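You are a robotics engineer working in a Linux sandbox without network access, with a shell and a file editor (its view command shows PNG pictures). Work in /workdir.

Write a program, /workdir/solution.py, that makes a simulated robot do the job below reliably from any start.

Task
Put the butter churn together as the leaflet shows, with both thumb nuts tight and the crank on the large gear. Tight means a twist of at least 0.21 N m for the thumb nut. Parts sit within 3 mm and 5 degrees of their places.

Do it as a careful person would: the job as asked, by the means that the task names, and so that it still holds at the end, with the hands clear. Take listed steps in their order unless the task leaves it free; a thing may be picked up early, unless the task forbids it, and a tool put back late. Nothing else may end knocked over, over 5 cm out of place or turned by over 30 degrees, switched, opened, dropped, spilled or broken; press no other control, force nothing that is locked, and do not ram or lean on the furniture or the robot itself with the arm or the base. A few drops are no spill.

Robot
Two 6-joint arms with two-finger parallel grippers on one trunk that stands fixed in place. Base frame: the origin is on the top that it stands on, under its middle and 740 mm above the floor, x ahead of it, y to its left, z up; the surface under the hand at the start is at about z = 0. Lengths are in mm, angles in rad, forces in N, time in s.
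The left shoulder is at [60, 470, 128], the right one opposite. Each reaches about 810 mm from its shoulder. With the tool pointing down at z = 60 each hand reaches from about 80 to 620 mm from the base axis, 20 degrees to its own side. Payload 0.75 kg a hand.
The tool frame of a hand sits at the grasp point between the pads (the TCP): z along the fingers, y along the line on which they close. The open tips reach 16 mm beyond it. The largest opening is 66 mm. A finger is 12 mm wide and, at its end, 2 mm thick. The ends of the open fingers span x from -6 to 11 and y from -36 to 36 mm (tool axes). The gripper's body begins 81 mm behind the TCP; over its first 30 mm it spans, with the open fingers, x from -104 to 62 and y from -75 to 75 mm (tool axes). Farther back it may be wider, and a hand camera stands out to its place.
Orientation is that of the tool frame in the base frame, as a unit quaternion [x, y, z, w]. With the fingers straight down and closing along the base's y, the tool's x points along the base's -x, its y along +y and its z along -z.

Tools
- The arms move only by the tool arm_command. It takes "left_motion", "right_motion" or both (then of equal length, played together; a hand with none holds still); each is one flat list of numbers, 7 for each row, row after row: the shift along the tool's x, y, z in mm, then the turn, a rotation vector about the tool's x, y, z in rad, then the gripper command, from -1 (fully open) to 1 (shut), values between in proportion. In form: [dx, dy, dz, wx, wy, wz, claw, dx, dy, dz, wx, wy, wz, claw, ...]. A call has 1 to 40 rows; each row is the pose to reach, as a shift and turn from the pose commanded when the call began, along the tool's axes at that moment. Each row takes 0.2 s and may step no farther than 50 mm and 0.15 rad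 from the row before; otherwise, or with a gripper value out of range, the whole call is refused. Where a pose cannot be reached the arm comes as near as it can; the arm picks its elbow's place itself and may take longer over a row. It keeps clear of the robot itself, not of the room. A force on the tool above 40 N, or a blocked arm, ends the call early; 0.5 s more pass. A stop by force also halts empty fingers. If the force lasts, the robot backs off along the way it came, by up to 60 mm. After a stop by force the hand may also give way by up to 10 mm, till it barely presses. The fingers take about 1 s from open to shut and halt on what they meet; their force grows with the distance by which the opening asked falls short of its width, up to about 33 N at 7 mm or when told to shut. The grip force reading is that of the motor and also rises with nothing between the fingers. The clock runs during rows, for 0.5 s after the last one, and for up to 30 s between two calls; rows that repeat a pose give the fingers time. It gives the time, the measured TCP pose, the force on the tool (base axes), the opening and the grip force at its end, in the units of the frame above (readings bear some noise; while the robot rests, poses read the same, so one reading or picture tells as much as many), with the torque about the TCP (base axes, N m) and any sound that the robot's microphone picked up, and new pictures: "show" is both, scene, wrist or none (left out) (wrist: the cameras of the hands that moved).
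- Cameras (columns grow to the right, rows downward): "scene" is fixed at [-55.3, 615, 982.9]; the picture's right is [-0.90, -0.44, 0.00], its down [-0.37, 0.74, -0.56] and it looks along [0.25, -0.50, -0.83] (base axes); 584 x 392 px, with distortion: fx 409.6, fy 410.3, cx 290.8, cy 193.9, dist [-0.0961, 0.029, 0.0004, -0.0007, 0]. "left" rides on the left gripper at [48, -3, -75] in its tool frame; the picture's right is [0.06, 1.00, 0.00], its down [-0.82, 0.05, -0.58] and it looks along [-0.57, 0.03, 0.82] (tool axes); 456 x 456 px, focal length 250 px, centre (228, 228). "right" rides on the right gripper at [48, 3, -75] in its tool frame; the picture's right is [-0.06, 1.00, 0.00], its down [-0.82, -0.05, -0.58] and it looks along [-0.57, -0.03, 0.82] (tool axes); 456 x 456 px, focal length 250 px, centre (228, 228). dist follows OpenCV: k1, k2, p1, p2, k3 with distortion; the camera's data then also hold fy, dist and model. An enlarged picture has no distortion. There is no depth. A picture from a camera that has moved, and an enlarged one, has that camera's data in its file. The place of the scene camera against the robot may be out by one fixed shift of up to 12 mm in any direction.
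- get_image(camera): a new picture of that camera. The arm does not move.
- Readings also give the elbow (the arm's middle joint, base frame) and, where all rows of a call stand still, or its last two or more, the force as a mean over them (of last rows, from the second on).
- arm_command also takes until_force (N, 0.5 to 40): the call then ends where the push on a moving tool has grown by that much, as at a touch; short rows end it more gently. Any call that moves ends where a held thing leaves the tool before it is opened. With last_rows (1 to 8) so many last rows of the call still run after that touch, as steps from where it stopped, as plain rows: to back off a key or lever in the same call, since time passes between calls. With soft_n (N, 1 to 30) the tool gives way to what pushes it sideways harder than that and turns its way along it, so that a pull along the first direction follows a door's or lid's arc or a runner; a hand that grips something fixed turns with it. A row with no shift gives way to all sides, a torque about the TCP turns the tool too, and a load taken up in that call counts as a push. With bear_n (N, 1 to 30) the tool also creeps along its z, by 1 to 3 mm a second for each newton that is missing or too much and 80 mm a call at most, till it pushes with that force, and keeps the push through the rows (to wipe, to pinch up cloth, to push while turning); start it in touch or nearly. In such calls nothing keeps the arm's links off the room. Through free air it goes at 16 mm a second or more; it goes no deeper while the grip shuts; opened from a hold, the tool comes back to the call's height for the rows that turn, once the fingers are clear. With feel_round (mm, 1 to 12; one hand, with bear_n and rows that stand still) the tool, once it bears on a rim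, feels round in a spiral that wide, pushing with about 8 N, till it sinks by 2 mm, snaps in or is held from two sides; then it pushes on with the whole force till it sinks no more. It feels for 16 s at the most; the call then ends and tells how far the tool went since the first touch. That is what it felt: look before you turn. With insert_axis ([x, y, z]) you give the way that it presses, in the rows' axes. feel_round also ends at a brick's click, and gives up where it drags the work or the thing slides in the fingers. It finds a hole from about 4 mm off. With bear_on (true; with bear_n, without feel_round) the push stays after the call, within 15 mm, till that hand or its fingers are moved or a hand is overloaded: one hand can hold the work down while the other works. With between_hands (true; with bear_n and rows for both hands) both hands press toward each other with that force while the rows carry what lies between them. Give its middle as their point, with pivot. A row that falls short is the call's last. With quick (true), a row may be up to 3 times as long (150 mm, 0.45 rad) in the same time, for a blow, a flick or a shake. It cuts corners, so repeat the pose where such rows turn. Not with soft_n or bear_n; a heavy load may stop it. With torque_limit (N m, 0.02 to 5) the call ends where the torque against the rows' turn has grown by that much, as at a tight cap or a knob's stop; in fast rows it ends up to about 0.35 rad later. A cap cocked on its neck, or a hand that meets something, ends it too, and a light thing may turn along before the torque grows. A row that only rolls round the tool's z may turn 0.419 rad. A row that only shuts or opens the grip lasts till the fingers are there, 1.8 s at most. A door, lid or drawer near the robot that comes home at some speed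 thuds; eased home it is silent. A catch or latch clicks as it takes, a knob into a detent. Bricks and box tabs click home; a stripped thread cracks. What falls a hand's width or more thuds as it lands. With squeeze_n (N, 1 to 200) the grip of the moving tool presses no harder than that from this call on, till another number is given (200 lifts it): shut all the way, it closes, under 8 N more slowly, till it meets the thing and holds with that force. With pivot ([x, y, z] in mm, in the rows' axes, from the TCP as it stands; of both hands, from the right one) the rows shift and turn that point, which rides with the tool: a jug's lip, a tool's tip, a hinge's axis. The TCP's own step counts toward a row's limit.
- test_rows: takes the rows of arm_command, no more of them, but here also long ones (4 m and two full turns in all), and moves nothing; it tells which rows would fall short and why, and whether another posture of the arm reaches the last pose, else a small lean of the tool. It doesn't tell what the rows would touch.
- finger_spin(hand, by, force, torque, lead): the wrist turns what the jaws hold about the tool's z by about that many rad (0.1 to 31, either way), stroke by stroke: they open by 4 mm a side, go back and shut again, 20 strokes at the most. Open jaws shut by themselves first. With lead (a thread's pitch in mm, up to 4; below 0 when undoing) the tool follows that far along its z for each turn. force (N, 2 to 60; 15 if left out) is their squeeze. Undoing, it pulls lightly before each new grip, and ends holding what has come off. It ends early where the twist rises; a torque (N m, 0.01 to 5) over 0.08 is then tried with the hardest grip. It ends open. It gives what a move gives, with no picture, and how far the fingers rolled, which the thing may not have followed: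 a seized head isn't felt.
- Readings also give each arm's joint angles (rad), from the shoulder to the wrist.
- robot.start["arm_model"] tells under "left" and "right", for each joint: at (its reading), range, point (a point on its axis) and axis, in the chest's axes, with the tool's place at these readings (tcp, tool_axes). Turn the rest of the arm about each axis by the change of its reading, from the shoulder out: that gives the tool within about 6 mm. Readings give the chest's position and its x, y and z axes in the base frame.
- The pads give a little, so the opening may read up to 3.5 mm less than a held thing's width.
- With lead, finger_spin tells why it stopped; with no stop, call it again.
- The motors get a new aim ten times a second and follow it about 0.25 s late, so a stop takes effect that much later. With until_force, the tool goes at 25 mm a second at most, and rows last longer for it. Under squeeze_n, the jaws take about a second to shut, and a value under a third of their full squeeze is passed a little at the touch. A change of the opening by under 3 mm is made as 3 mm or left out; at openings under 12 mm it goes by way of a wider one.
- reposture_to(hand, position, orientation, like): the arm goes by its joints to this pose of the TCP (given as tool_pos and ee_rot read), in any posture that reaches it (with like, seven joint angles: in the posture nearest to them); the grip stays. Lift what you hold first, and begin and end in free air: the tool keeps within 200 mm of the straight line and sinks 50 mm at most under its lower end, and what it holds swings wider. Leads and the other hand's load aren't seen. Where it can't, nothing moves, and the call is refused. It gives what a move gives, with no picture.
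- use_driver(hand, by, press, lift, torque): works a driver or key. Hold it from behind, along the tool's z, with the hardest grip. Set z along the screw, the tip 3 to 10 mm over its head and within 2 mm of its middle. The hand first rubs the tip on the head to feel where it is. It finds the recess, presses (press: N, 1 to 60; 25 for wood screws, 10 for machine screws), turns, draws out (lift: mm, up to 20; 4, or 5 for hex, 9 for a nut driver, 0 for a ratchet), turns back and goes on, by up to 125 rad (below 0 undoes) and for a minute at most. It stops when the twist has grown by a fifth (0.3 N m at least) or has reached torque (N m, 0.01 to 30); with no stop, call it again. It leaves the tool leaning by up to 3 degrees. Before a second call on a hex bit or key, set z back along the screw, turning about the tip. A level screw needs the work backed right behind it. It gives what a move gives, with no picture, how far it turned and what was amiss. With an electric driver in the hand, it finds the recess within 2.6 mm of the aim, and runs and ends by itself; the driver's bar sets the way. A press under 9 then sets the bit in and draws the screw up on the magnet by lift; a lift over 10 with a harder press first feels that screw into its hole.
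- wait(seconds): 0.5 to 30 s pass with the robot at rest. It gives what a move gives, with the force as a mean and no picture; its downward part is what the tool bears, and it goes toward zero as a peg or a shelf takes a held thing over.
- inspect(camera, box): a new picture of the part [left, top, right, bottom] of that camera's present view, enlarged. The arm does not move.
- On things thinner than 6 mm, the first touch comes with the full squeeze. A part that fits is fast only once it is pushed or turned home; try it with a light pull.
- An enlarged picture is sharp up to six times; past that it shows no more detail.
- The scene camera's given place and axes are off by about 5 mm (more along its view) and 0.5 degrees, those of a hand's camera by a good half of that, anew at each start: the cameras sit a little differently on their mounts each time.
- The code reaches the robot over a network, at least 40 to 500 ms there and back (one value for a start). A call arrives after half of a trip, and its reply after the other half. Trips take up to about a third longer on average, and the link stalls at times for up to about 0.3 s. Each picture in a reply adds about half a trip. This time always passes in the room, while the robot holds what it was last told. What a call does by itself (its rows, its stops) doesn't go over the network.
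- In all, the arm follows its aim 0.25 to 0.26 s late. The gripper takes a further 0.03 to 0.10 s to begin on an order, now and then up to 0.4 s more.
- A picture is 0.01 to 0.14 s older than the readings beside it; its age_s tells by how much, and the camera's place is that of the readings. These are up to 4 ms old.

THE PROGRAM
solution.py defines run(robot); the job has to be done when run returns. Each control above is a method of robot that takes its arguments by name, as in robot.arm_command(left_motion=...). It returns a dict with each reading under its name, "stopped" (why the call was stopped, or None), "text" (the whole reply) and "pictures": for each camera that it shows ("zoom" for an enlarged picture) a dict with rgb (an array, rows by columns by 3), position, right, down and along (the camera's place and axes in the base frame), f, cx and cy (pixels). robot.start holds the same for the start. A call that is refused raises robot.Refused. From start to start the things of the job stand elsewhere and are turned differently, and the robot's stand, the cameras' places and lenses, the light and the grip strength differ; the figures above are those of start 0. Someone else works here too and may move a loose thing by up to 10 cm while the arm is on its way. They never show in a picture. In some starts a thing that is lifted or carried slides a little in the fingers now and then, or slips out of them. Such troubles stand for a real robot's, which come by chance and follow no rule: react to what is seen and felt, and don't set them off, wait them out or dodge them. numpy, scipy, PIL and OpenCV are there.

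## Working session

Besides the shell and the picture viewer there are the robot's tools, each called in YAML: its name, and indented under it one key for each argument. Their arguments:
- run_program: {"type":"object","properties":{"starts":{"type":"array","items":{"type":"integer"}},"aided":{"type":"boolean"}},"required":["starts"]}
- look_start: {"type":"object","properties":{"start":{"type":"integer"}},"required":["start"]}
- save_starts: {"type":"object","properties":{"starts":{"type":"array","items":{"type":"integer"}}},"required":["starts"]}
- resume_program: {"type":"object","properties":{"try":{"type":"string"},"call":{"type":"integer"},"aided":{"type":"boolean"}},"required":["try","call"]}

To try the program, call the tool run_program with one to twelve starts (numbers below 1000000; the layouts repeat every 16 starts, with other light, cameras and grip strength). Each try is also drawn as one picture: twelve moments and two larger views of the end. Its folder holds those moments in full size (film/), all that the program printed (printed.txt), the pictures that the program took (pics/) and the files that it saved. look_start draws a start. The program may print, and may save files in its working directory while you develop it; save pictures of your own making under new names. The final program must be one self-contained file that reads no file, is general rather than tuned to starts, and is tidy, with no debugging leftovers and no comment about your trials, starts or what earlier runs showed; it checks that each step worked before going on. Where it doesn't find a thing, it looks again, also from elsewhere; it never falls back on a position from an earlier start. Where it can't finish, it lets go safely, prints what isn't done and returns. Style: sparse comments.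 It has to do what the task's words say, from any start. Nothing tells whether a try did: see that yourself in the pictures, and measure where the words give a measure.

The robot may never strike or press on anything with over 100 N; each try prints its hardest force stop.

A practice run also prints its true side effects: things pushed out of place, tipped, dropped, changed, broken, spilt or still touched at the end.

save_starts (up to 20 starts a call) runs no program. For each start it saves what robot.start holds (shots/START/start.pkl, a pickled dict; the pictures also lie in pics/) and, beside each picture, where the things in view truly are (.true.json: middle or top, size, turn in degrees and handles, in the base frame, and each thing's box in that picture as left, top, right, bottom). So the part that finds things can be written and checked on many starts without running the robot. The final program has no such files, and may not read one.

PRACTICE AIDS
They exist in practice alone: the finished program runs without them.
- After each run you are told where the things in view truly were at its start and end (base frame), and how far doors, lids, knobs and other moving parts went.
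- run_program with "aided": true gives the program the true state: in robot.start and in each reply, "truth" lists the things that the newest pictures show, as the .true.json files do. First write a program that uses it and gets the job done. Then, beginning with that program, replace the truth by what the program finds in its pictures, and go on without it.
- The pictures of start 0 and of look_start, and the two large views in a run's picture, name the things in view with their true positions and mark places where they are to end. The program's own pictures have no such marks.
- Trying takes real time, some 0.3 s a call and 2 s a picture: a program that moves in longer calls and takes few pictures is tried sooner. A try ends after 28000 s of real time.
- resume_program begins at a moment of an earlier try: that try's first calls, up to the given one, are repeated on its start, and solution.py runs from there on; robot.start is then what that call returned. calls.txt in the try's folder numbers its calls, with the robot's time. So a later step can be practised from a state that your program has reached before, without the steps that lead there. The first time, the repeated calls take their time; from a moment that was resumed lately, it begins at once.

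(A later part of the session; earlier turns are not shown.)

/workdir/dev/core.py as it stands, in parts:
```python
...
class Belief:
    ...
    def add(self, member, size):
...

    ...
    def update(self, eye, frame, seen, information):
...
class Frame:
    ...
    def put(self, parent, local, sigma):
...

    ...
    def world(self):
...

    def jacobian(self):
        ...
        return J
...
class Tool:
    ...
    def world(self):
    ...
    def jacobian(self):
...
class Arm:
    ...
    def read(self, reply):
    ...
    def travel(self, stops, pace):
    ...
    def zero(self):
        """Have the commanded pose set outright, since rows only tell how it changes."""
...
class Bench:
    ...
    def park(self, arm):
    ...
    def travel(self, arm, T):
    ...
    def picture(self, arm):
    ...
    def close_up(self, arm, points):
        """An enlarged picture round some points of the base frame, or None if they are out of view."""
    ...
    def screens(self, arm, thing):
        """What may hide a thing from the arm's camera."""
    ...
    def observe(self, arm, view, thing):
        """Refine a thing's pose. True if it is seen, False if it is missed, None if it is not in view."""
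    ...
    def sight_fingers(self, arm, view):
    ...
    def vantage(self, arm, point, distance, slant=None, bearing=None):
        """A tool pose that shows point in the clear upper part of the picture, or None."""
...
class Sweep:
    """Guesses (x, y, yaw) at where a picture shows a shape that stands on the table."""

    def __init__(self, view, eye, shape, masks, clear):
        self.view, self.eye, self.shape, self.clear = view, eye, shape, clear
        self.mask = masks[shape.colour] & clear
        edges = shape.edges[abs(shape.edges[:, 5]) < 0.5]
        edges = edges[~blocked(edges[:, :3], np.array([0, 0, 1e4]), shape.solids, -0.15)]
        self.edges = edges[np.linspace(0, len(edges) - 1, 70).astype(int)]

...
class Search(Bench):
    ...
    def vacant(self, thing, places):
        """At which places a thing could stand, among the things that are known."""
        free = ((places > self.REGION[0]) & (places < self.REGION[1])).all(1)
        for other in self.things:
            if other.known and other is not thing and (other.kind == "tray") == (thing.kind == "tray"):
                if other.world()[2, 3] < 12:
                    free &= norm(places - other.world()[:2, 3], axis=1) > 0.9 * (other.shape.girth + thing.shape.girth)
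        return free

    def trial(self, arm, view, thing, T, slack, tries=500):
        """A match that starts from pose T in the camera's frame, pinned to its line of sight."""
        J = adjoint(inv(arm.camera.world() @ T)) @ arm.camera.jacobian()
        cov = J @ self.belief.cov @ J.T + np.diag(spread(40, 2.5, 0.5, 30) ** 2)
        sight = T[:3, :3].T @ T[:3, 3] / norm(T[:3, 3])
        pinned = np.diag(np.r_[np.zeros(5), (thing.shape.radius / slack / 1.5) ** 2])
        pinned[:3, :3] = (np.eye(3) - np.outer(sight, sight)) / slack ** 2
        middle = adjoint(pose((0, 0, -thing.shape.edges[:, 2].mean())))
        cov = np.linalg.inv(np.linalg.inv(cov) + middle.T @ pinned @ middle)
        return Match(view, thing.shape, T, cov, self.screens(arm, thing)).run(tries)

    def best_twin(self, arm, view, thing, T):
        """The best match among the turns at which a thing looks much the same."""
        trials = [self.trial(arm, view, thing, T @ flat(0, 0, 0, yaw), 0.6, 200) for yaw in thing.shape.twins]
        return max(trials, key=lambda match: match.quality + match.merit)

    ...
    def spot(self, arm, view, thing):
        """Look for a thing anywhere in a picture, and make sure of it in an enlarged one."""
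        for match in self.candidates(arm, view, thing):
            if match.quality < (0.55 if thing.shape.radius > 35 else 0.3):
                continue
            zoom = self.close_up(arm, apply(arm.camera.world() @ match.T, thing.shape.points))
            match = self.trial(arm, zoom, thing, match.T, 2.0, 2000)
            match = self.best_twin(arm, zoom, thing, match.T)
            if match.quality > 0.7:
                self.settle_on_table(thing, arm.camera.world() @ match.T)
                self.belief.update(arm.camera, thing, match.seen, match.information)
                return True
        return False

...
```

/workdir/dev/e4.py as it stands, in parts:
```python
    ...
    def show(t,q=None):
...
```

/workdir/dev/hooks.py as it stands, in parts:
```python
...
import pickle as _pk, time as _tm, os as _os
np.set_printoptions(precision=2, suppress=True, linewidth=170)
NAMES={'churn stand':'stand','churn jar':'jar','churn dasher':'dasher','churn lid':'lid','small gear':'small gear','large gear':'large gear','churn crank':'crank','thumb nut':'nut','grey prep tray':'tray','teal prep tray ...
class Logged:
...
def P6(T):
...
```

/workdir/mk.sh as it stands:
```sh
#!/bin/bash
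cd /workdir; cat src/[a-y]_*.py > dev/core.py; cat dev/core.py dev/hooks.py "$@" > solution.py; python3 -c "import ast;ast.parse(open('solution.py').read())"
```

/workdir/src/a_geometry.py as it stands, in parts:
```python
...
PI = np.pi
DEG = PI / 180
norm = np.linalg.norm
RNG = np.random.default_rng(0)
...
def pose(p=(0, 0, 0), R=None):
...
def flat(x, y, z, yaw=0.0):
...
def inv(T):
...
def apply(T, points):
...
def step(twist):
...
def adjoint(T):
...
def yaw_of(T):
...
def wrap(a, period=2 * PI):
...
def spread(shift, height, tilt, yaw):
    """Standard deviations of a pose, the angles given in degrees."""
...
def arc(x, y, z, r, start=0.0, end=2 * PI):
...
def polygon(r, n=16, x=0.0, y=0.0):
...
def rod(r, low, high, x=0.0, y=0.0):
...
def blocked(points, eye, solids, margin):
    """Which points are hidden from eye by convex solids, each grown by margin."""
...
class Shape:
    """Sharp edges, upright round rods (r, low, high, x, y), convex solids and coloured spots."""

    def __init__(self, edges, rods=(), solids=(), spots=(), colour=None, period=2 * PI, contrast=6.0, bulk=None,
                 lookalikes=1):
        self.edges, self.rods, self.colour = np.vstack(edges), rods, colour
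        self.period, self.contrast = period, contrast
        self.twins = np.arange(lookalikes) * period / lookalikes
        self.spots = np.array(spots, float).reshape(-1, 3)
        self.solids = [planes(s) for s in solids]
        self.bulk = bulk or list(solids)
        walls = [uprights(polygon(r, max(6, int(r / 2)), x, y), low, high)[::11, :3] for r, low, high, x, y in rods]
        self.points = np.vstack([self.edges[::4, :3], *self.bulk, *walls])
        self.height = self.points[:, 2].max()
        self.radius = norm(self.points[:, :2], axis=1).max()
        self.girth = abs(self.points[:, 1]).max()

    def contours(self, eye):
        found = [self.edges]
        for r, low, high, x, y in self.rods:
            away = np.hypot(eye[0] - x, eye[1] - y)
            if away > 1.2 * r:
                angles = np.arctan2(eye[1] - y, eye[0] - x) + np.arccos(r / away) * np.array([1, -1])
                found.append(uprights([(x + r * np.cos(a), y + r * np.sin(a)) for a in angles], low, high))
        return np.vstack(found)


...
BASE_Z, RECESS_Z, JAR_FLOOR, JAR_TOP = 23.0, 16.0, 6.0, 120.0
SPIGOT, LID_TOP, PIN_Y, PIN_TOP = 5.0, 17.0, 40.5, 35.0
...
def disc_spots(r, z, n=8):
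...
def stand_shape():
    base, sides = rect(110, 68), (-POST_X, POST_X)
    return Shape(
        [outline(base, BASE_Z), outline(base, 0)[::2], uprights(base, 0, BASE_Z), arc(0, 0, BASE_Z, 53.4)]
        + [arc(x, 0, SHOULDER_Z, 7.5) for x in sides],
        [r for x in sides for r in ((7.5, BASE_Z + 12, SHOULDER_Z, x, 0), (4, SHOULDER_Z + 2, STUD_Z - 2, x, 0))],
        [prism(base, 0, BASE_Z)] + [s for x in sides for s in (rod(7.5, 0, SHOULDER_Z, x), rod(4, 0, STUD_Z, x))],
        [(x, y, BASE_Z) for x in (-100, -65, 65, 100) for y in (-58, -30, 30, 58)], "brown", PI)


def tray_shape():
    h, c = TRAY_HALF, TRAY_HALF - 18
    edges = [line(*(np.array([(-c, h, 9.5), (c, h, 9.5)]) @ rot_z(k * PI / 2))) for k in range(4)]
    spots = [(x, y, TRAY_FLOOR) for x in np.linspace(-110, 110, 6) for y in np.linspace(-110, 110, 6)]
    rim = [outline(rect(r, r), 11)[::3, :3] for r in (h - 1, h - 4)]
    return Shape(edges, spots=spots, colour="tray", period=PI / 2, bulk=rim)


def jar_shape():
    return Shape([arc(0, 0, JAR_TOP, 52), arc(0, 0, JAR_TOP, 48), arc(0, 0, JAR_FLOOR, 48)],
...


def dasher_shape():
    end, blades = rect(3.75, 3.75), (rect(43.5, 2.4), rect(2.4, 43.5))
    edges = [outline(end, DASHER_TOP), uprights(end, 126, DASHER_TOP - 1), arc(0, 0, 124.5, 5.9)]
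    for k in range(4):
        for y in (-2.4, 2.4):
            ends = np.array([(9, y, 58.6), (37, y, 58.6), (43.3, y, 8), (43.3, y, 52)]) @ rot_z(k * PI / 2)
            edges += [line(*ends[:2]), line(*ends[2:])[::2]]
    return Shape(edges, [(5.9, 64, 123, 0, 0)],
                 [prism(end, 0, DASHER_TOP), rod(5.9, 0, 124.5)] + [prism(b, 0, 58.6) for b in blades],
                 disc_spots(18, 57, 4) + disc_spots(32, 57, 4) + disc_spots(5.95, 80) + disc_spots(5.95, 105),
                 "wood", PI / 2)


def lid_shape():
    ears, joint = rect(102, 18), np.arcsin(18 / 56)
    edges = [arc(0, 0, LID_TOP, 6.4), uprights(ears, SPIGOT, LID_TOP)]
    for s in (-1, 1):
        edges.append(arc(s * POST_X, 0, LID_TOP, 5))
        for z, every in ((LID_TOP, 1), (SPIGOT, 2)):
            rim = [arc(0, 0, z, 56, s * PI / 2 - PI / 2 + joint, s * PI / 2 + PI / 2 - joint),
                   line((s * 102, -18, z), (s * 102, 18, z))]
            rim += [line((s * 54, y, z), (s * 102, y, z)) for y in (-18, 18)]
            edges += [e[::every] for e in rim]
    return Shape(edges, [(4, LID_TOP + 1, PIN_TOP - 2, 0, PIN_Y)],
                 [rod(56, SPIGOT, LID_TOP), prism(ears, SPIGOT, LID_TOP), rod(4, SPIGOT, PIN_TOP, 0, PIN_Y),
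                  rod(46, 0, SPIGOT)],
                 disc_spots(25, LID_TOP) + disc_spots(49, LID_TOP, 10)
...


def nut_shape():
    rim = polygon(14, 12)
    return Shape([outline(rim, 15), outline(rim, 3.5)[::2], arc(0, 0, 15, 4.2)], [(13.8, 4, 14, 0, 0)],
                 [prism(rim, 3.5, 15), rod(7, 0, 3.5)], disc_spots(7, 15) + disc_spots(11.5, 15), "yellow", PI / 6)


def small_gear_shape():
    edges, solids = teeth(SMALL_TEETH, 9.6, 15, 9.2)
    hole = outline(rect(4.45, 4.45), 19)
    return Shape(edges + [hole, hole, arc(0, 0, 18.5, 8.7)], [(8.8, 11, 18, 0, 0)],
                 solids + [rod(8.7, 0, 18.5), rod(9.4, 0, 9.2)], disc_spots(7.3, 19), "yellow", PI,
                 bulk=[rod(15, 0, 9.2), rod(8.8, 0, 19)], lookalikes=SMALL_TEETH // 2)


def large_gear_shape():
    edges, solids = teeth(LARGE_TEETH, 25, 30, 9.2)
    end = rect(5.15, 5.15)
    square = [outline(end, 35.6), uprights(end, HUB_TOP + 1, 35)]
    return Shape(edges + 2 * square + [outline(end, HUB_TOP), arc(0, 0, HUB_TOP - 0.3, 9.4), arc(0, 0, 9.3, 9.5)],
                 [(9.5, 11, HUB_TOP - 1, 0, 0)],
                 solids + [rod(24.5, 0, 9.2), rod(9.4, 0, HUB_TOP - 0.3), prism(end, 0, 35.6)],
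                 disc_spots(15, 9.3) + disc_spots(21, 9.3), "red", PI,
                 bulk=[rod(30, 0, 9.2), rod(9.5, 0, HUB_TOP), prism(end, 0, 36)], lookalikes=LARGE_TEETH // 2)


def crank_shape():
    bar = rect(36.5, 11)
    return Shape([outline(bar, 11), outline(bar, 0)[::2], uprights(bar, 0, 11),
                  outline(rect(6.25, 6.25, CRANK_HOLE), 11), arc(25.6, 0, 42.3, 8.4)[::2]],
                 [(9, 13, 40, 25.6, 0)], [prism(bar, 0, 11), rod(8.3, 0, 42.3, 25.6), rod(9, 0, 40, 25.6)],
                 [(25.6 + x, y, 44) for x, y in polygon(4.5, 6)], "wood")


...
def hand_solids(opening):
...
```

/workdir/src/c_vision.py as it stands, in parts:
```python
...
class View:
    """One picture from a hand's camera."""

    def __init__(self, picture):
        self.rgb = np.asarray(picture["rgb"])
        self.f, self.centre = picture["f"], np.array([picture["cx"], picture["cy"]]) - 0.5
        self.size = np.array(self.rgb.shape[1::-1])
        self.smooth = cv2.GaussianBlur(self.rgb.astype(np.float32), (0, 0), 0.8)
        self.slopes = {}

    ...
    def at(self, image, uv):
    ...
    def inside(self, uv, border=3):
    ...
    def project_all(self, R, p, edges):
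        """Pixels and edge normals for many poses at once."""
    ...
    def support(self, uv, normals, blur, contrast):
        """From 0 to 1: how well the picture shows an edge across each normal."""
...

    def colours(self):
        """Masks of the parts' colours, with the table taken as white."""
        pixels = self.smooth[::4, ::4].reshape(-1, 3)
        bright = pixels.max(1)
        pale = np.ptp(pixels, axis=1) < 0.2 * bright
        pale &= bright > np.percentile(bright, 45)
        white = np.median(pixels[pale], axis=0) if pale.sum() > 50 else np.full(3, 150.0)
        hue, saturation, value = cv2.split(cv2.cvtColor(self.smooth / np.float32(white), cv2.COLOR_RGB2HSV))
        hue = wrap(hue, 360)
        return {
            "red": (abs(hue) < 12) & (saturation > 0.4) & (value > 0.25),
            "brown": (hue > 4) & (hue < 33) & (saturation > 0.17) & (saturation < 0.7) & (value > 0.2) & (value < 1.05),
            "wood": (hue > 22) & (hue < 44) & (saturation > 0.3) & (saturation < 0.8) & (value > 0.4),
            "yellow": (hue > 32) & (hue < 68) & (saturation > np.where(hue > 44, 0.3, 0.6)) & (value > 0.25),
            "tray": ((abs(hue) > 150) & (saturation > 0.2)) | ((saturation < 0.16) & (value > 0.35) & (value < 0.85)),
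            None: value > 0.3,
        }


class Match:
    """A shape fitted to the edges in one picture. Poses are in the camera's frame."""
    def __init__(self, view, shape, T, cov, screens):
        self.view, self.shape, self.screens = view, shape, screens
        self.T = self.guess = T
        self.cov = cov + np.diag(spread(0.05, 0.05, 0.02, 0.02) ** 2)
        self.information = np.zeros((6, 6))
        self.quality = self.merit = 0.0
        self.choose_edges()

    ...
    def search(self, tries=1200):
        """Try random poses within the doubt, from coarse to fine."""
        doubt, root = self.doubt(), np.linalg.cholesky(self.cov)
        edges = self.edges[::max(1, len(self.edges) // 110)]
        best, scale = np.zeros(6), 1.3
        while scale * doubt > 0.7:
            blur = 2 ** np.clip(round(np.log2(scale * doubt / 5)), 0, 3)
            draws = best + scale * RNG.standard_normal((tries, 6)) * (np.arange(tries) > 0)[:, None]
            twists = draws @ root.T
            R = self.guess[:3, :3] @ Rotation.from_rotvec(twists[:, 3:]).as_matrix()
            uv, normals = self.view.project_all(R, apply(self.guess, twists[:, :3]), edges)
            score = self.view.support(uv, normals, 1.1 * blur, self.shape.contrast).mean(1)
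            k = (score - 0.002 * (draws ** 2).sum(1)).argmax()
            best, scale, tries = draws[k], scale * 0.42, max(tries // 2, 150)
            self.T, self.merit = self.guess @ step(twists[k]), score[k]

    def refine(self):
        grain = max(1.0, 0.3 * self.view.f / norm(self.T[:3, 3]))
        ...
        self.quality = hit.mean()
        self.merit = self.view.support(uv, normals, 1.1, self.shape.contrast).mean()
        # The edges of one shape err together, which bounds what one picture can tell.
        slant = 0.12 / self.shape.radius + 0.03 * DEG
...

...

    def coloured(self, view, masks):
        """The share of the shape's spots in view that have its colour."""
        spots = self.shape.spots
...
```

View /workdir/tmp/m.png

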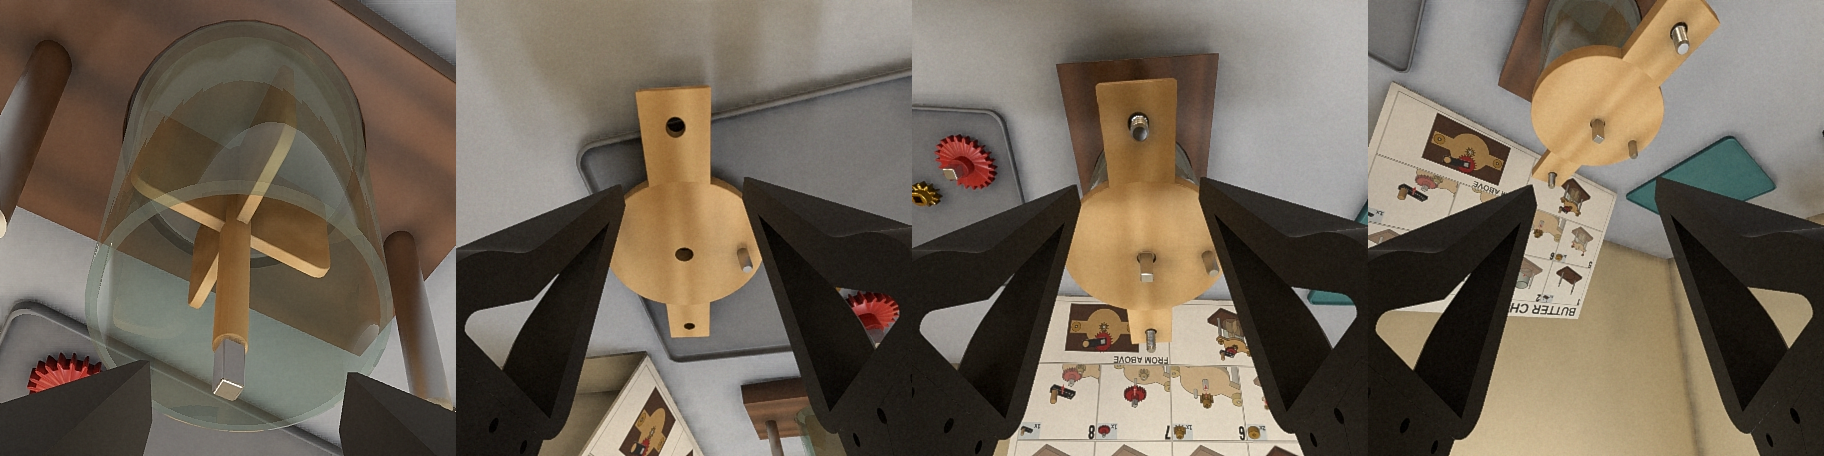

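```bash
cd /workdir && python3 - <<'EOF'
p='src/a_geometry.py'; s=open(p).read()
s=s.replace('''    """Sharp edges, upright round rods (r, low, high, x, y), convex solids and coloured spots."""

    def __init__(self, edges, rods=(), solids=(), spots=(), colour=None, period=2 * PI, contrast=6.0, bulk=None,
                 lookalikes=1):
        self.edges, self.rods, self.colour = np.vstack(edges), rods, colour
''','''    """Sharp edges, upright round rods (r, low, high, x, y), convex solids and spots by colour."""

    def __init__(self, edges, rods=(), solids=(), spots=None, period=2 * PI, contrast=6.0, bulk=None, lookalikes=1):
        self.edges, self.rods = np.vstack(edges), rods
''')
s=s.replace('''        self.spots = np.array(spots, float).reshape(-1, 3)
''','''        self.spots = {colour: np.array(points, float) for colour, points in (spots or {}).items()}
''')
s=s.replace('''[(x, y, BASE_Z) for x in (-100, -65, 65, 100) for y in (-58, -30, 30, 58)], "brown", PI)''','''{"brown": [(x, y, BASE_Z) for x in (-100, -65, 65, 100) for y in (-58, -30, 30, 58)]}, PI)''')
s=s.replace('''spots=spots, colour="tray", period''','''spots={"tray": spots}, period''')
s=s.replace('''[(52, 5, JAR_TOP - 2, 0, 0)], spots=disc_spots(40, JAR_TOP), period=0, contrast=2.5, bulk=[rod(52.5, 0, JAR_TOP)])''','''[(52, 5, JAR_TOP - 2, 0, 0)], spots={"any": disc_spots(40, JAR_TOP)}, period=0, contrast=2.5,
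                 bulk=[rod(52.5, 0, JAR_TOP)])''')
s=s.replace('''disc_spots(18, 57, 4) + disc_spots(32, 57, 4) + disc_spots(5.95, 80) + disc_spots(5.95, 105),
                 "wood", PI / 2)''','''{"wood": disc_spots(18, 58.6, 4) + disc_spots(32, 58.6, 4) + disc_spots(5.95, 80, 6)}, PI / 2)''')
s=s.replace('''edges = [arc(0, 0, LID_TOP, 6.4), uprights''','''edges = [arc(0, 0, LID_TOP, 6.4), arc(0, PIN_Y, PIN_TOP - 0.3, 3.7), uprights''')
s=s.replace('''                 disc_spots(25, LID_TOP) + disc_spots(49, LID_TOP, 10)
                 + [(x, y, LID_TOP) for x in (-96, -70, 70, 96) for y in (-12, 12)], "wood", lookalikes=2)''','''                 {"wood": disc_spots(25, LID_TOP) + disc_spots(49, LID_TOP, 10)
                  + [(x, y, LID_TOP) for x in (-96, -70, 70, 96) for y in (-12, 12)]}, lookalikes=2)''')
s=s.replace('''rod(7, 0, 3.5)], disc_spots(7, 15) + disc_spots(11.5, 15), "yellow", PI / 6)''','''rod(7, 0, 3.5)], {"yellow": disc_spots(7, 15) + disc_spots(11.5, 15)}, PI / 6)''')
s=s.replace('''rod(9.4, 0, 9.2)], disc_spots(7.3, 19), "yellow", PI,''','''rod(9.4, 0, 9.2)], {"yellow": disc_spots(7.3, 19) + disc_spots(10, 9.3)}, PI,''')
s=s.replace('''disc_spots(15, 9.3) + disc_spots(21, 9.3), "red", PI,''','''{"red": disc_spots(15, 9.3) + disc_spots(24, 9.3, 12)}, PI,''')
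s=s.replace('''[(25.6 + x, y, 44) for x, y in polygon(4.5, 6)], "wood")''','''{"wood": [(x, y, 44) for x, y in polygon(4.5, 6, 25.6)],
                  "dark": [(x, y, 11) for x in (-34, -15, -5, 5) for y in (-7, 7)]})''')
open(p,'w').write(s)

p='src/c_vision.py'; s=open(p).read()
s=s.replace('''    def __init__(self, picture):
        self.rgb = np.asarray(picture["rgb"])''','''    def __init__(self, picture):
        self.rgb = np.asarray(picture["rgb"])''')
a=s.index('    def colours(self):'); b=s.index('        hue, saturation')
s=s[:a]+'''    def white(self):
        """The colour of the table."""
        pixels = self.smooth[::4, ::4].reshape(-1, 3)
        bright = pixels.max(1)
        pale = (np.ptp(pixels, axis=1) < 0.2 * bright) & (bright > np.percentile(bright, 45))
        return np.median(pixels[pale], axis=0) if pale.sum() > 50 else np.full(3, 150.0)

    def colours(self, white):
'''+s[b:]
s=s.replace('''            None: value > 0.3,''','''            "dark": (saturation < 0.3) & (value < 0.6),
            "any": value > 0.3,''')
s=s.replace('''        self.quality = self.merit = 0.0''','''        self.quality = self.crown = 0.0''')
s=s.replace('''            self.T, self.merit = self.guess @ step(twists[k]), score[k]''','''            self.T = self.guess @ step(twists[k])''')
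s=s.replace('''        self.merit = self.view.support(uv, normals, 1.1, self.shape.contrast).mean()
''','''        upper = self.edges[:, 2] > self.shape.height / 2
        self.crown = self.view.support(uv, normals, 1.1, self.shape.contrast) @ upper / (upper.sum() + 1)
''')
a=s.index('\n    def coloured(self, view, masks):')
s=s[:a]
open(p,'w').write(s)
p='dev/hooks.py'; s=open(p).read(); s=s.replace('m.merit','m.crown'); open(p,'w').write(s)
EOF
cat > src/g_search.py <<'EOF'


# ---------------------------------------------------------------- finding things

class Sweep:
    """Guesses (x, y, yaw) at where a picture shows a shape that stands on the table."""

    def __init__(self, view, eye, shape, masks, clear):
        self.view, self.eye, self.shape, self.masks, self.clear = view, eye, shape, masks, clear
        edges = shape.edges[abs(shape.edges[:, 5]) < 0.5]
        edges = edges[~blocked(edges[:, :3], np.array([0, 0, 1e4]), shape.solids, -0.15)]
        self.edges = edges[np.linspace(0, len(edges) - 1, 70).astype(int)]

    def seeds(self, count):
        """Guesses that put a spot of the shape on a pixel of its colour; small patches get their share."""
        colour, spots = next(iter(self.shape.spots.items()))
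        mask = cv2.morphologyEx(np.uint8(self.masks[colour] & self.clear), cv2.MORPH_OPEN, np.ones((2, 2)))
        _, labels, stats, _ = cv2.connectedComponentsWithStats(mask)
        pixels, area = np.argwhere(mask)[:, ::-1], stats[labels[mask > 0], cv2.CC_STAT_AREA]
        if not len(pixels):
            return np.zeros((0, 3))
        weight = 1 / area.clip((self.shape.girth * self.view.f / self.eye[2, 3]) ** 2)
        count = min(count, 60 * len(pixels))
        rays = self.view.rays(RNG.choice(pixels, count, p=weight / weight.sum())) @ self.eye[:3, :3].T
        x, y, z = RNG.choice(spots, count).T
        points = self.eye[:2, 3] + rays[:, :2] * ((z + 2 - self.eye[2, 3]) / rays[:, 2].clip(None, -0.01))[:, None]
        yaw = RNG.uniform(0, self.shape.period, count)
        return np.c_[points - np.c_[x * np.cos(yaw) - y * np.sin(yaw), x * np.sin(yaw) + y * np.cos(yaw)], yaw]

    def scores(self, guesses, blur):
        view, back = self.view, inv(self.eye)
        R = back[:3, :3] @ Rotation.from_rotvec(guesses * (0, 0, 1)).as_matrix()
        p = apply(back, guesses * (1, 1, 0) + (0, 0, 2))
        uv, normals = view.project_all(R, p, self.edges)
        score = (view.support(uv, normals, blur, self.shape.contrast) * view.at(self.clear, uv)).mean(1)
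        for colour, spots in self.shape.spots.items():
            uv = view.pixels(spots @ R.transpose(0, 2, 1) + p[:, None])
            shown = view.inside(uv) & view.at(self.clear, uv)
            score *= 0.1 + ((view.at(self.masks[colour], uv) & shown).sum(1) / (shown.sum(1) + 1)) ** 1.5
        return score

    def distinct(self, guesses, blur, count):
        scores, kept = self.scores(guesses, blur), []
        guesses = guesses[np.argsort(-scores)[:(scores > 0.03).sum()]]
        while len(guesses) and len(kept) < count:
            kept.append(guesses[0])
            apart = norm(guesses[:, :2] - guesses[0, :2], axis=1) / self.shape.radius
            if self.shape.radius > 35 and self.shape.period:
                apart += abs(wrap(guesses[:, 2] - guesses[0, 2], self.shape.period))
            guesses = guesses[apart > (0.5 if self.shape.radius > 35 else 1.2)]
        return np.reshape(kept, (-1, 3))

    def run(self, allowed):
        """The likeliest poses in the camera's frame."""
        guesses = self.seeds(40000 if "any" in self.shape.spots else 12000)
        guesses = guesses[allowed(guesses[:, :2])]
        grain = self.eye[2, 3] / self.view.f
        coarse, fine = (1.1 * 2 ** round(np.log2(max(max(self.shape.radius, 25) / grain / k, 1))) for k in (22, 44))
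        for blur, count in ((coarse, 10), (fine, 6)):
            if len(guesses):
                scale = blur * grain * np.array([1, 1, 1.5 / self.shape.radius])
                guesses = self.distinct(guesses, blur, count)[:, None] + scale * RNG.standard_normal((200, 3))
                guesses = guesses.reshape(-1, 3)
        return [inv(self.eye) @ flat(x, y, 2, yaw) for x, y, yaw in (self.distinct(guesses, fine, 3) if len(guesses) else [])]


class Search(Bench):
    REGION = np.array([(0, -620), (560, 780)])
    STATIONS = [(330, 170), (330, 470), (170, 330), (450, 330), (330, -130), (330, -370), (170, -260), (450, -260),
                (200, 30), (450, 30), (200, 600), (420, 620), (200, -480), (420, -500)]

    def unscreened(self, arm, view, thing):
        """A mask of the pixels that show neither the fingers nor another known thing."""
        mask = np.ones(view.rgb.shape[:2], np.uint8)
        solids = [apply(inv(arm.camera.local), s) for s in hand_solids(arm.width)[:4]]
        for other in self.things:
            if other.known and other is not thing and other.shape.solids:
                solids += [apply(inv(arm.camera.world()) @ other.world(), s) for s in other.shape.bulk]
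        for solid in solids:
            if solid[:, 2].max() > 20:
                cv2.fillConvexPoly(mask, cv2.convexHull(view.pixels(solid).clip(-9999, 9999).astype(np.int32)), 0)
        return cv2.erode(mask, np.ones((3, 3), np.uint8)) > 0

    def vacant(self, thing, places):
        """At which places a thing could stand, among the things that are known."""
        free = ((places > self.REGION[0]) & (places < self.REGION[1])).all(1)
        for other in self.things:
            if other.known and other is not thing and (other.kind == "tray") == (thing.kind == "tray"):
                if other.world()[2, 3] < 12:
                    free &= norm(places - other.world()[:2, 3], axis=1) > 0.8 * (other.shape.girth + thing.shape.girth)
        return free

    def sweep(self, arm, view, white, thing):
        eye = arm.camera.world()

        def allowed(places):
            return self.vacant(thing, places) & (norm(places - eye[:2, 3], axis=1) < 120 + eye[2, 3])
        return Sweep(view, eye, thing.shape, view.colours(white), self.unscreened(arm, view, thing)).run(allowed)

    def trial(self, arm, view, thing, T, slack, tries=500):
        """A match that starts from pose T in the camera's frame, pinned to its line of sight."""
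        J = adjoint(inv(arm.camera.world() @ T)) @ arm.camera.jacobian()
        cov = J @ self.belief.cov @ J.T + np.diag(spread(40, 2.5, 0.5, 30) ** 2)
        sight = T[:3, :3].T @ T[:3, 3] / norm(T[:3, 3])
        pinned = np.diag(np.r_[np.zeros(5), (thing.shape.radius / slack / 1.5) ** 2])
        pinned[:3, :3] = (np.eye(3) - np.outer(sight, sight)) / slack ** 2
        middle = adjoint(pose((0, 0, -thing.shape.edges[:, 2].mean())))
        cov = np.linalg.inv(np.linalg.inv(cov) + middle.T @ pinned @ middle)
        return Match(view, thing.shape, T, cov, self.screens(arm, thing)).run(tries)

    def best_twin(self, arm, view, thing, T):
        """The best match among the turns at which a thing looks much the same."""
        trials = [self.trial(arm, view, thing, T @ flat(0, 0, 0, yaw), 0.6, 200) for yaw in thing.shape.twins]
        return max(trials, key=lambda match: match.quality + match.crown)

    def spot(self, arm, view, thing):
        """Look for a thing anywhere in a picture, and make sure of it in an enlarged one."""
        small, white = thing.shape.radius < 45, view.white()
        for T in self.sweep(arm, view, white, thing):
            rough = self.trial(arm, view, thing, T, 2.5)
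            if rough.shown() < 0.62 or (rough.quality < 0.62 and not small):
                continue
            zoom = self.close_up(arm, apply(arm.camera.world() @ rough.T, thing.shape.points))
            guesses = [rough.T] + (self.sweep(arm, zoom, white, thing)[:2] if small else [])
            match = max((self.trial(arm, zoom, thing, T, 1.5, 1500) for T in guesses), key=lambda m: m.quality)
            if match.quality > 0.5:
                match = self.best_twin(arm, zoom, thing, match.T)
            if match.quality > 0.72 and match.shown() > 0.62:
                self.put_on_table(thing, arm.camera.world() @ match.T)
                self.belief.update(arm.camera, thing, match.seen, match.information)
                return True
        return False

    def put_on_table(self, thing, T):
        level = thing.kind in ("stand", "tray")
        thing.put(None, flat(*T[:2, 3], 0 if level else 2.5, yaw_of(T)),
                  spread(100, 0.1, 0.03, 20) if level else spread(100, 2, 0.5, 20))
        thing.known = True

    def scan(self, arm):
        """Refine what is known and look for the rest."""
        view, missed = self.picture(arm), set()
        for thing in self.things:
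            if thing.known:
                self.observe(arm, view, thing)
        for thing in self.things:
            if not thing.known and thing.kind not in missed and not self.spot(arm, view, thing):
                missed.add(thing.kind)

    def visit(self, place, distance, bearing=None):
        """Scan a place on the table with the nearer arm."""
        arm = self.arms[int(place[1] < 20)]
        T = self.vantage(arm, np.array([*place, 0.0]), distance, -15 * DEG, bearing)
        if T is not None:
            self.travel(arm, T)
            self.scan(arm)

    def survey(self, wanted):
        for bearing in (None, PI / 2, -PI / 2):
            for place in self.STATIONS:
                if all(thing.known for thing in wanted):
                    return
                self.visit(place, 450, bearing)
EOF
cat >> dev/hooks.py <<'EOF'
_trial0 = Search.trial
def _trial(self, arm, view, thing, T, slack, tries=500):
    m = _trial0(self, arm, view, thing, T, slack, tries)
    if view.f > 260 and (slack > 1 or m.quality > .6): print('      %d try %s f%d n%d q%.2f c%.2f' % (self.robot.n, thing.kind, view.f, len(m.edges), m.quality, m.crown), P6(arm.camera.world() @ m.T))
    return m
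Search.trial = _trial
_spot0 = Search.spot
def _spot(self, arm, view, thing):
    r = _spot0(self, arm, view, thing)
    if r: print('  %d FOUND %s' % (self.robot.n, thing.kind), P6(thing.world()))
    return r
Search.spot = _spot
def errors(B):
    out = []
    for t in B.things:
        tr = [x for x in B.robot.truth.values() if NAMES[x['name']] == t.kind]
        if not t.known or not tr: out.append('%s %s' % (t.kind, 'MISSING' if not t.known else '?')); continue
        W = t.world(); x = min(tr, key=lambda x: norm(W[:2, 3] - x['centre'][:2]))
        out.append('%s %.0f/%.0f' % (t.kind[:5], norm(W[:2, 3] - x['centre'][:2]), wrap(yaw_of(W) / DEG - x['yaw'], t.shape.period / DEG or 1)))
    return ' '.join(out)
EOF
cat > dev/e14.py <<'EOF'
def run(robot):
    B = Search(Logged(robot))
    for arm in B.arms: B.sight_fingers(arm, View(robot.start['pictures'][arm.side]))
    for arm in B.arms:
        B.park(arm); arm.zero()
    B.survey(B.things)
    print('ERR', B.robot.n, errors(B)); print('.' * 3000)
EOF
./mk.sh dev/e14.py
```

```text
(no output)
```

run_program:
  starts: [17,23]
  aided: true

```text
start 17: the program ran to its end; ended at 105 s after 76 calls; force stops 0; side effects: none; picture: runs/021_start17/film.png
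truly, at the start (base frame, mm): churn stand middle [262.0, 250.0, 82.0], turned 104.0 degrees; churn jar middle [347.0, 545.0, 64.0], turned 178.0 degrees; churn dasher middle [221.0, 639.0, 77.0], turned -75.0 degrees; churn lid middle [382.0, -124.0, 22.0], turned -91.0 degrees; small gear middle [290.0, -108.0, 14.0], turned -91.0 degrees; large gear middle [274.0, -30.0, 22.0], turned 89.0 degrees; churn crank middle [124.0, -154.0, 22.0], turned 165.0 degrees; thumb nut middle [247.0, 501.0, 12.0], turned -59.0 degrees; thumb nut middle [294.0, -188.0, 12.0], turned 89.0 degrees; grey prep tray middle [320.0, -123.0, 6.0], turned -91.0 degrees; churn leaflet middle [563.0, 230.0, 133.0], turned -90.0 degrees; teal prep tray middle [290.0, 595.0, 6.0], turned -75.0 degrees; napkin middle [276.0, -384.0, 18.0], its own corners [[254.0, -385.0, 1.0], [208.0, -457.0, 1.0], [303.0, -386.0, 1.0], [311.0, -260.0, 3.0]], 23% lying open
truly, at the end (base frame, mm): churn stand middle [262.0, 250.0, 82.0], turned 104.0 degrees; churn jar middle [347.0, 545.0, 64.0], turned 178.0 degrees; churn dasher middle [221.0, 639.0, 77.0], turned -75.0 degrees; churn lid middle [382.0, -124.0, 22.0], turned -91.0 degrees; small gear middle [290.0, -108.0, 14.0], turned -91.0 degrees; large gear middle [274.0, -30.0, 22.0], turned 89.0 degrees; churn crank middle [124.0, -154.0, 22.0], turned 165.0 degrees; thumb nut middle [247.0, 501.0, 12.0], turned -59.0 degrees; thumb nut middle [294.0, -188.0, 12.0], turned 89.0 degrees; napkin middle [276.0, -384.0, 18.0], its own corners [[254.0, -385.0, 1.0], [208.0, -457.0, 1.0], [303.0, -386.0, 1.0], [311.0, -260.0, 3.0]], 23% lying open; churn leaflet middle [563.0, 230.0, 133.0], turned -90.0 degrees; grey prep tray middle [320.0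, -123.0, 6.0], turned -91.0 degrees
...........................................................................................................................................................................................................................................................................................................................................................................................................................................................................................................................................................................................................................................................................................................................................................................................................................................................................................................................................................................................................................................................................................................................................................................................................................................................................................................................................................................................................................................................................................................................................................................................................................................................................................................................................................................................................................................................................................................................................................................................................................................................................................................................................................................................................................................................................................................................................................................................................................................................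........................................................................................................................................

start 23: the program ran to its end; ended at 325 s after 187 calls; force stops 0; side effects: none; picture: runs/021_start23/film.png
truly, at the start (base frame, mm): churn stand middle [293.0, 128.0, 82.0], turned 177.0 degrees; churn jar middle [239.0, 362.0, 64.0], turned 170.0 degrees; churn dasher middle [370.0, 382.0, 77.0], turned -45.0 degrees; churn lid middle [382.0, -249.0, 22.0], turned -92.0 degrees; small gear middle [290.0, -231.0, 14.0], turned -92.0 degrees; large gear middle [285.0, -158.0, 22.0], turned 174.0 degrees; churn crank middle [218.0, -200.0, 26.0], turned -104.0 degrees; thumb nut middle [292.0, -311.0, 12.0], turned 88.0 degrees; grey prep tray middle [320.0, -247.0, 6.0], turned -92.0 degrees; churn leaflet middle [563.0, 80.0, 133.0], turned -90.0 degrees; teal prep tray middle [310.0, 423.0, 6.0], turned -97.0 degrees
truly, at the end (base frame, mm): churn stand middle [293.0, 128.0, 82.0], turned 177.0 degrees; churn jar middle [239.0, 362.0, 64.0], turned 170.0 degrees; churn dasher middle [370.0, 382.0, 77.0], turned -45.0 degrees; churn lid middle [382.0, -249.0, 22.0], turned -92.0 degrees; small gear middle [290.0, -231.0, 14.0], turned -92.0 degrees; large gear middle [285.0, -158.0, 22.0], turned 174.0 degrees; churn crank middle [218.0, -200.0, 26.0], turned -104.0 degrees; thumb nut middle [292.0, -311.0, 12.0], turned 88.0 degrees; napkin middle [276.0, -534.0, 18.0], its own corners [[254.0, -535.0, 1.0], [209.0, -607.0, 1.0], [303.0, -536.0, 1.0], [311.0, -410.0, 3.0]], 23% lying open; teal prep tray middle [310.0, 423.0, 6.0], turned -97.0 degrees; grey prep tray middle [320.0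, -247.0, 6.0], turned -92.0 degrees; churn leaflet middle [563.0, 80.0, 133.0], turned -90.0 degrees
..........................................................................................................................................................................................................................................................................................................................................................................................................................................................................................................................................................................................................................................................................................................................................................................................................................................................................................................................................................................................................................................................................................................................................................................................................................................................................................................................................................................................................................................................................................................................................................................................................................................................................................................................................................................................................................................................................................................................................................................................................................................................................................................................................................................................................................................................................................................................................................................................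.........................................................................................................................................................................................................
```

```bash
cd /workdir && python3 - <<'EOF'
p='dev/hooks.py'; s=open(p).read()
s=s.replace("np.set_printoptions","_print = print\n_log = [None]\ndef print(*a, **k):\n    if _log[0] is None: _log[0] = open('log.txt', 'w', buffering=1)\n    _print(*a, file=_log[0], **k)\nnp.set_printoptions",1)
open(p,'w').write(s)
EOF
cat > show.sh <<'EOF'
#!/bin/bash
# show.sh [run] : filtered log
d=${1:-$(ls -d /workdir/runs/* | tail -1)}; [ -d "$d" ] || d=/workdir/runs/$d; f=$d/log.txt; [ -f $f ] || f=$d/printed.txt; grep -v "see . tray" $f | cut -c1-${W:-200}
EOF
for s in 17 23; do ./show.sh 021_start$s | grep -E "FOUND|ERR"; done; ./show.sh 021_start23 | grep -E "try" | cut -c1-90 | head -40
```

```text
  10 FOUND tray (325.6 -99.4 -0.0 | -0.0 0.0 yaw -0.4)
  14 FOUND lid (390.4 -98.5 5.2 | 0.0 -1.6 yaw -89.7)
  21 FOUND stand (222.4 282.5 0.0 | -0.0 -0.0 yaw 105.3)
  22 FOUND tray (240.6 626.9 0.0 | 0.0 -0.0 yaw 16.4)
  23 FOUND jar (298.7 579.4 2.0 | -0.0 0.2 yaw 3.9)
  24 FOUND dasher (170.5 668.1 2.5 | 0.2 0.4 yaw 16.7)
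  25 FOUND nut (198.8 530.8 3.6 | 0.2 -0.0 yaw 32.6)
  38 FOUND nut (242.6 531.0 0.6 | -0.0 -0.1 yaw -2.9)
  56 FOUND small gear (270.2 -71.8 -0.4 | 1.0 -1.4 yaw 89.2)
  64 FOUND crank (109.8 -123.5 5.8 | 0.8 -1.4 yaw 165.5)
  76 FOUND large gear (268.4 -8.1 18.5 | -0.4 0.4 yaw 89.3)
ERR 76 stand 25/1 tray 29/0 tray 32/1 jar 33/-0 dashe 32/1 lid 27/1 nut 31/1 nut 25/1 small 27/1 large 23/0 crank 21/1
  10 FOUND stand (298.7 133.2 0.0 | 0.0 0.0 yaw 177.3)
  26 FOUND tray (309.9 430.3 0.0 | -0.0 0.0 yaw 83.6)
  27 FOUND jar (239.7 367.8 2.4 | 0.0 0.1 yaw 3.7)
  28 FOUND dasher (371.1 390.0 1.0 | 0.3 0.0 yaw 45.7)
  29 FOUND nut (280.5 491.8 4.6 | -0.0 -0.2 yaw 0.6)
  57 FOUND tray (384.8 186.4 -0.1 | 0.0 0.1 yaw 3.4)
  58 FOUND lid (458.1 -240.1 0.7 | -0.6 -2.0 yaw -86.8)
  60 FOUND small gear (363.8 -231.3 -2.7 | -0.5 -0.8 yaw 93.2)
  64 FOUND crank (287.6 -209.1 3.0 | -0.0 -0.9 yaw -98.8)
  68 FOUND nut (285.7 -311.1 0.2 | 0.4 -0.0 yaw 4.5)
  187 FOUND large gear (332.9 -155.8 1.0 | 0.0 0.4 yaw 177.9)
ERR 187 stand 28/4 tray 10/4 tray 246/9 jar 11/-0 dashe 15/4 lid 55/4 nut 6/4 nut 16/5 small 55/4 large 48/4 crank 51/4
      10 try stand f502 n584 q0.94 c0.67 (281.3 124.2 2.3 | 1.7 0.9 yaw 177.0)
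      10 try stand f502 n584 q0.94 c0.67 (281.3 124.2 2.3 | 1.7 0.9 yaw 177.0)
      11 try dasher f1199 n367 q0.18 c0.10 (366.3 -140.9 4.3 | -0.1 -0.1 yaw 9.8)
      11 try dasher f1199 n384 q0.22 c0.10 (365.3 -142.4 1.5 | 0.7 0.2 yaw 0.9)
      11 try dasher f1199 n408 q0.18 c0.13 (380.7 -139.9 -0.5 | -0.3 0.2 yaw 77.6)
      12 try dasher f1238 n413 q0.14 c0.09 (390.1 -143.3 2.2 | -0.2 -0.0 yaw 83.9)
      12 try dasher f1238 n385 q0.23 c0.11 (365.7 -139.9 1.1 | 0.9 0.4 yaw 8.7)
      12 try dasher f1238 n418 q0.15 c0.09 (382.0 -138.5 -0.7 | -0.5 0.1 yaw 76.7)
      13 try dasher f1151 n401 q0.20 c0.11 (484.7 51.5 0.8 | -0.4 -0.4 yaw 60.2)
      13 try dasher f1151 n434 q0.27 c0.10 (449.3 36.6 3.7 | 0.7 -0.2 yaw 0.9)
      13 try dasher f1151 n385 q0.29 c0.08 (530.4 29.5 3.4 | 0.3 0.1 yaw 68.5)
      14 try nut f1499 n132 q0.26 c0.22 (515.2 6.2 2.9 | 0.0 0.1 yaw 28.2)
      14 try nut f1499 n122 q0.20 c0.20 (509.7 9.4 1.4 | 0.0 -0.1 yaw 14.2)
      14 try nut f1499 n123 q0.26 c0.21 (509.5 -74.0 3.2 | 0.0 -0.0 yaw 19.2)
      15 try nut f1499 n120 q0.27 c0.18 (522.6 -83.6 2.4 | 0.0 -0.2 yaw 24.9)
      15 try nut f1499 n122 q0.24 c0.20 (509.4 9.6 1.4 | 0.1 -0.1 yaw 14.3)
      15 try nut f1499 n122 q0.23 c0.14 (510.4 -80.4 1.8 | 0.1 0.0 yaw 17.2)
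      16 try small gear f1499 n281 q0.23 c0.25 (514.6 13.8 2.3 | -0.0 -0.1 yaw 77.5)
      16 try small gear f1499 n283 q0.22 c0.23 (511.4 16.1 1.6 | -0.0 0.0 yaw 43.2)
      16 try small gear f1499 n254 q0.27 c0.24 (506.6 -75.8 1.9 | -0.1 -0.0 yaw 144.6)
      17 try small gear f1499 n255 q0.24 c0.24 (505.5 -75.7 1.3 | 0.0 0.1 yaw 68.9)
      17 try small gear f1499 n281 q0.21 c0.25 (511.0 16.4 1.9 | -0.0 -0.2 yaw 42.9)
      17 try small gear f1499 n246 q0.23 c0.22 (508.4 -78.0 1.3 | 0.1 -0.0 yaw 36.4)
      18 try small gear f1499 n253 q0.22 c0.04 (530.7 -86.9 2.5 | 0.0 0.0 yaw 159.5)
      18 try small gear f1499 n281 q0.20 c0.25 (511.1 16.1 1.4 | 0.0 -0.2 yaw 41.6)
      18 try small gear f1499 n257 q0.23 c0.22 (505.8 -75.7 0.7 | 0.1 -0.1 yaw 143.3)
      19 try large gear f1499 n522 q0.21 c0.11 (542.0 -57.2 4.0 | 0.1 -0.0 yaw 96.1)
      19 try large gear f1499 n523 q0.20 c0.14 (545.5 -53.9 0.3 | -0.5 0.2 yaw 87.5)
      20 try crank f1499 n325 q0.39 c0.10 (410.1 -121.2 4.8 | -0.4 0.1 yaw 179.2)
      20 try crank f1499 n329 q0.31 c0.20 (401.4 -119.3 1.7 | -0.2 -0.4 yaw 178.8)
      20 try crank f1499 n324 q0.19 c0.07 (391.7 -113.9 2.9 | 0.1 -0.1 yaw 164.6)
      21 try crank f1499 n322 q0.41 c0.10 (410.6 -122.2 3.6 | 0.0 0.1 yaw 178.7)
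      21 try crank f1499 n330 q0.32 c0.05 (407.3 -113.9 3.3 | -0.2 -0.0 yaw 179.0)
      21 try crank f1499 n333 q0.21 c0.07 (394.9 -117.3 0.4 | 0.1 0.0 yaw -167.6)
      22 try crank f1499 n330 q0.38 c0.13 (369.4 -121.7 3.1 | 0.2 0.0 yaw -1.4)
      22 try crank f1499 n327 q0.32 c0.21 (401.4 -120.0 0.7 | -0.0 -0.3 yaw 178.7)
      22 try crank f1499 n321 q0.37 c0.04 (416.7 -122.8 3.0 | 0.0 0.2 yaw 178.7)
      26 try tray f405 n338 q0.86 c0.71 (315.6 427.1 1.9 | -0.2 0.1 yaw 83.4)
      26 try tray f405 n338 q0.87 c0.71 (315.5 427.1 1.9 | -0.2 0.1 yaw 83.4)
      27 try jar f991 n698 q0.96 c0.68 (239.7 367.8 2.4 | 0.0 0.1 yaw 3.7)
```

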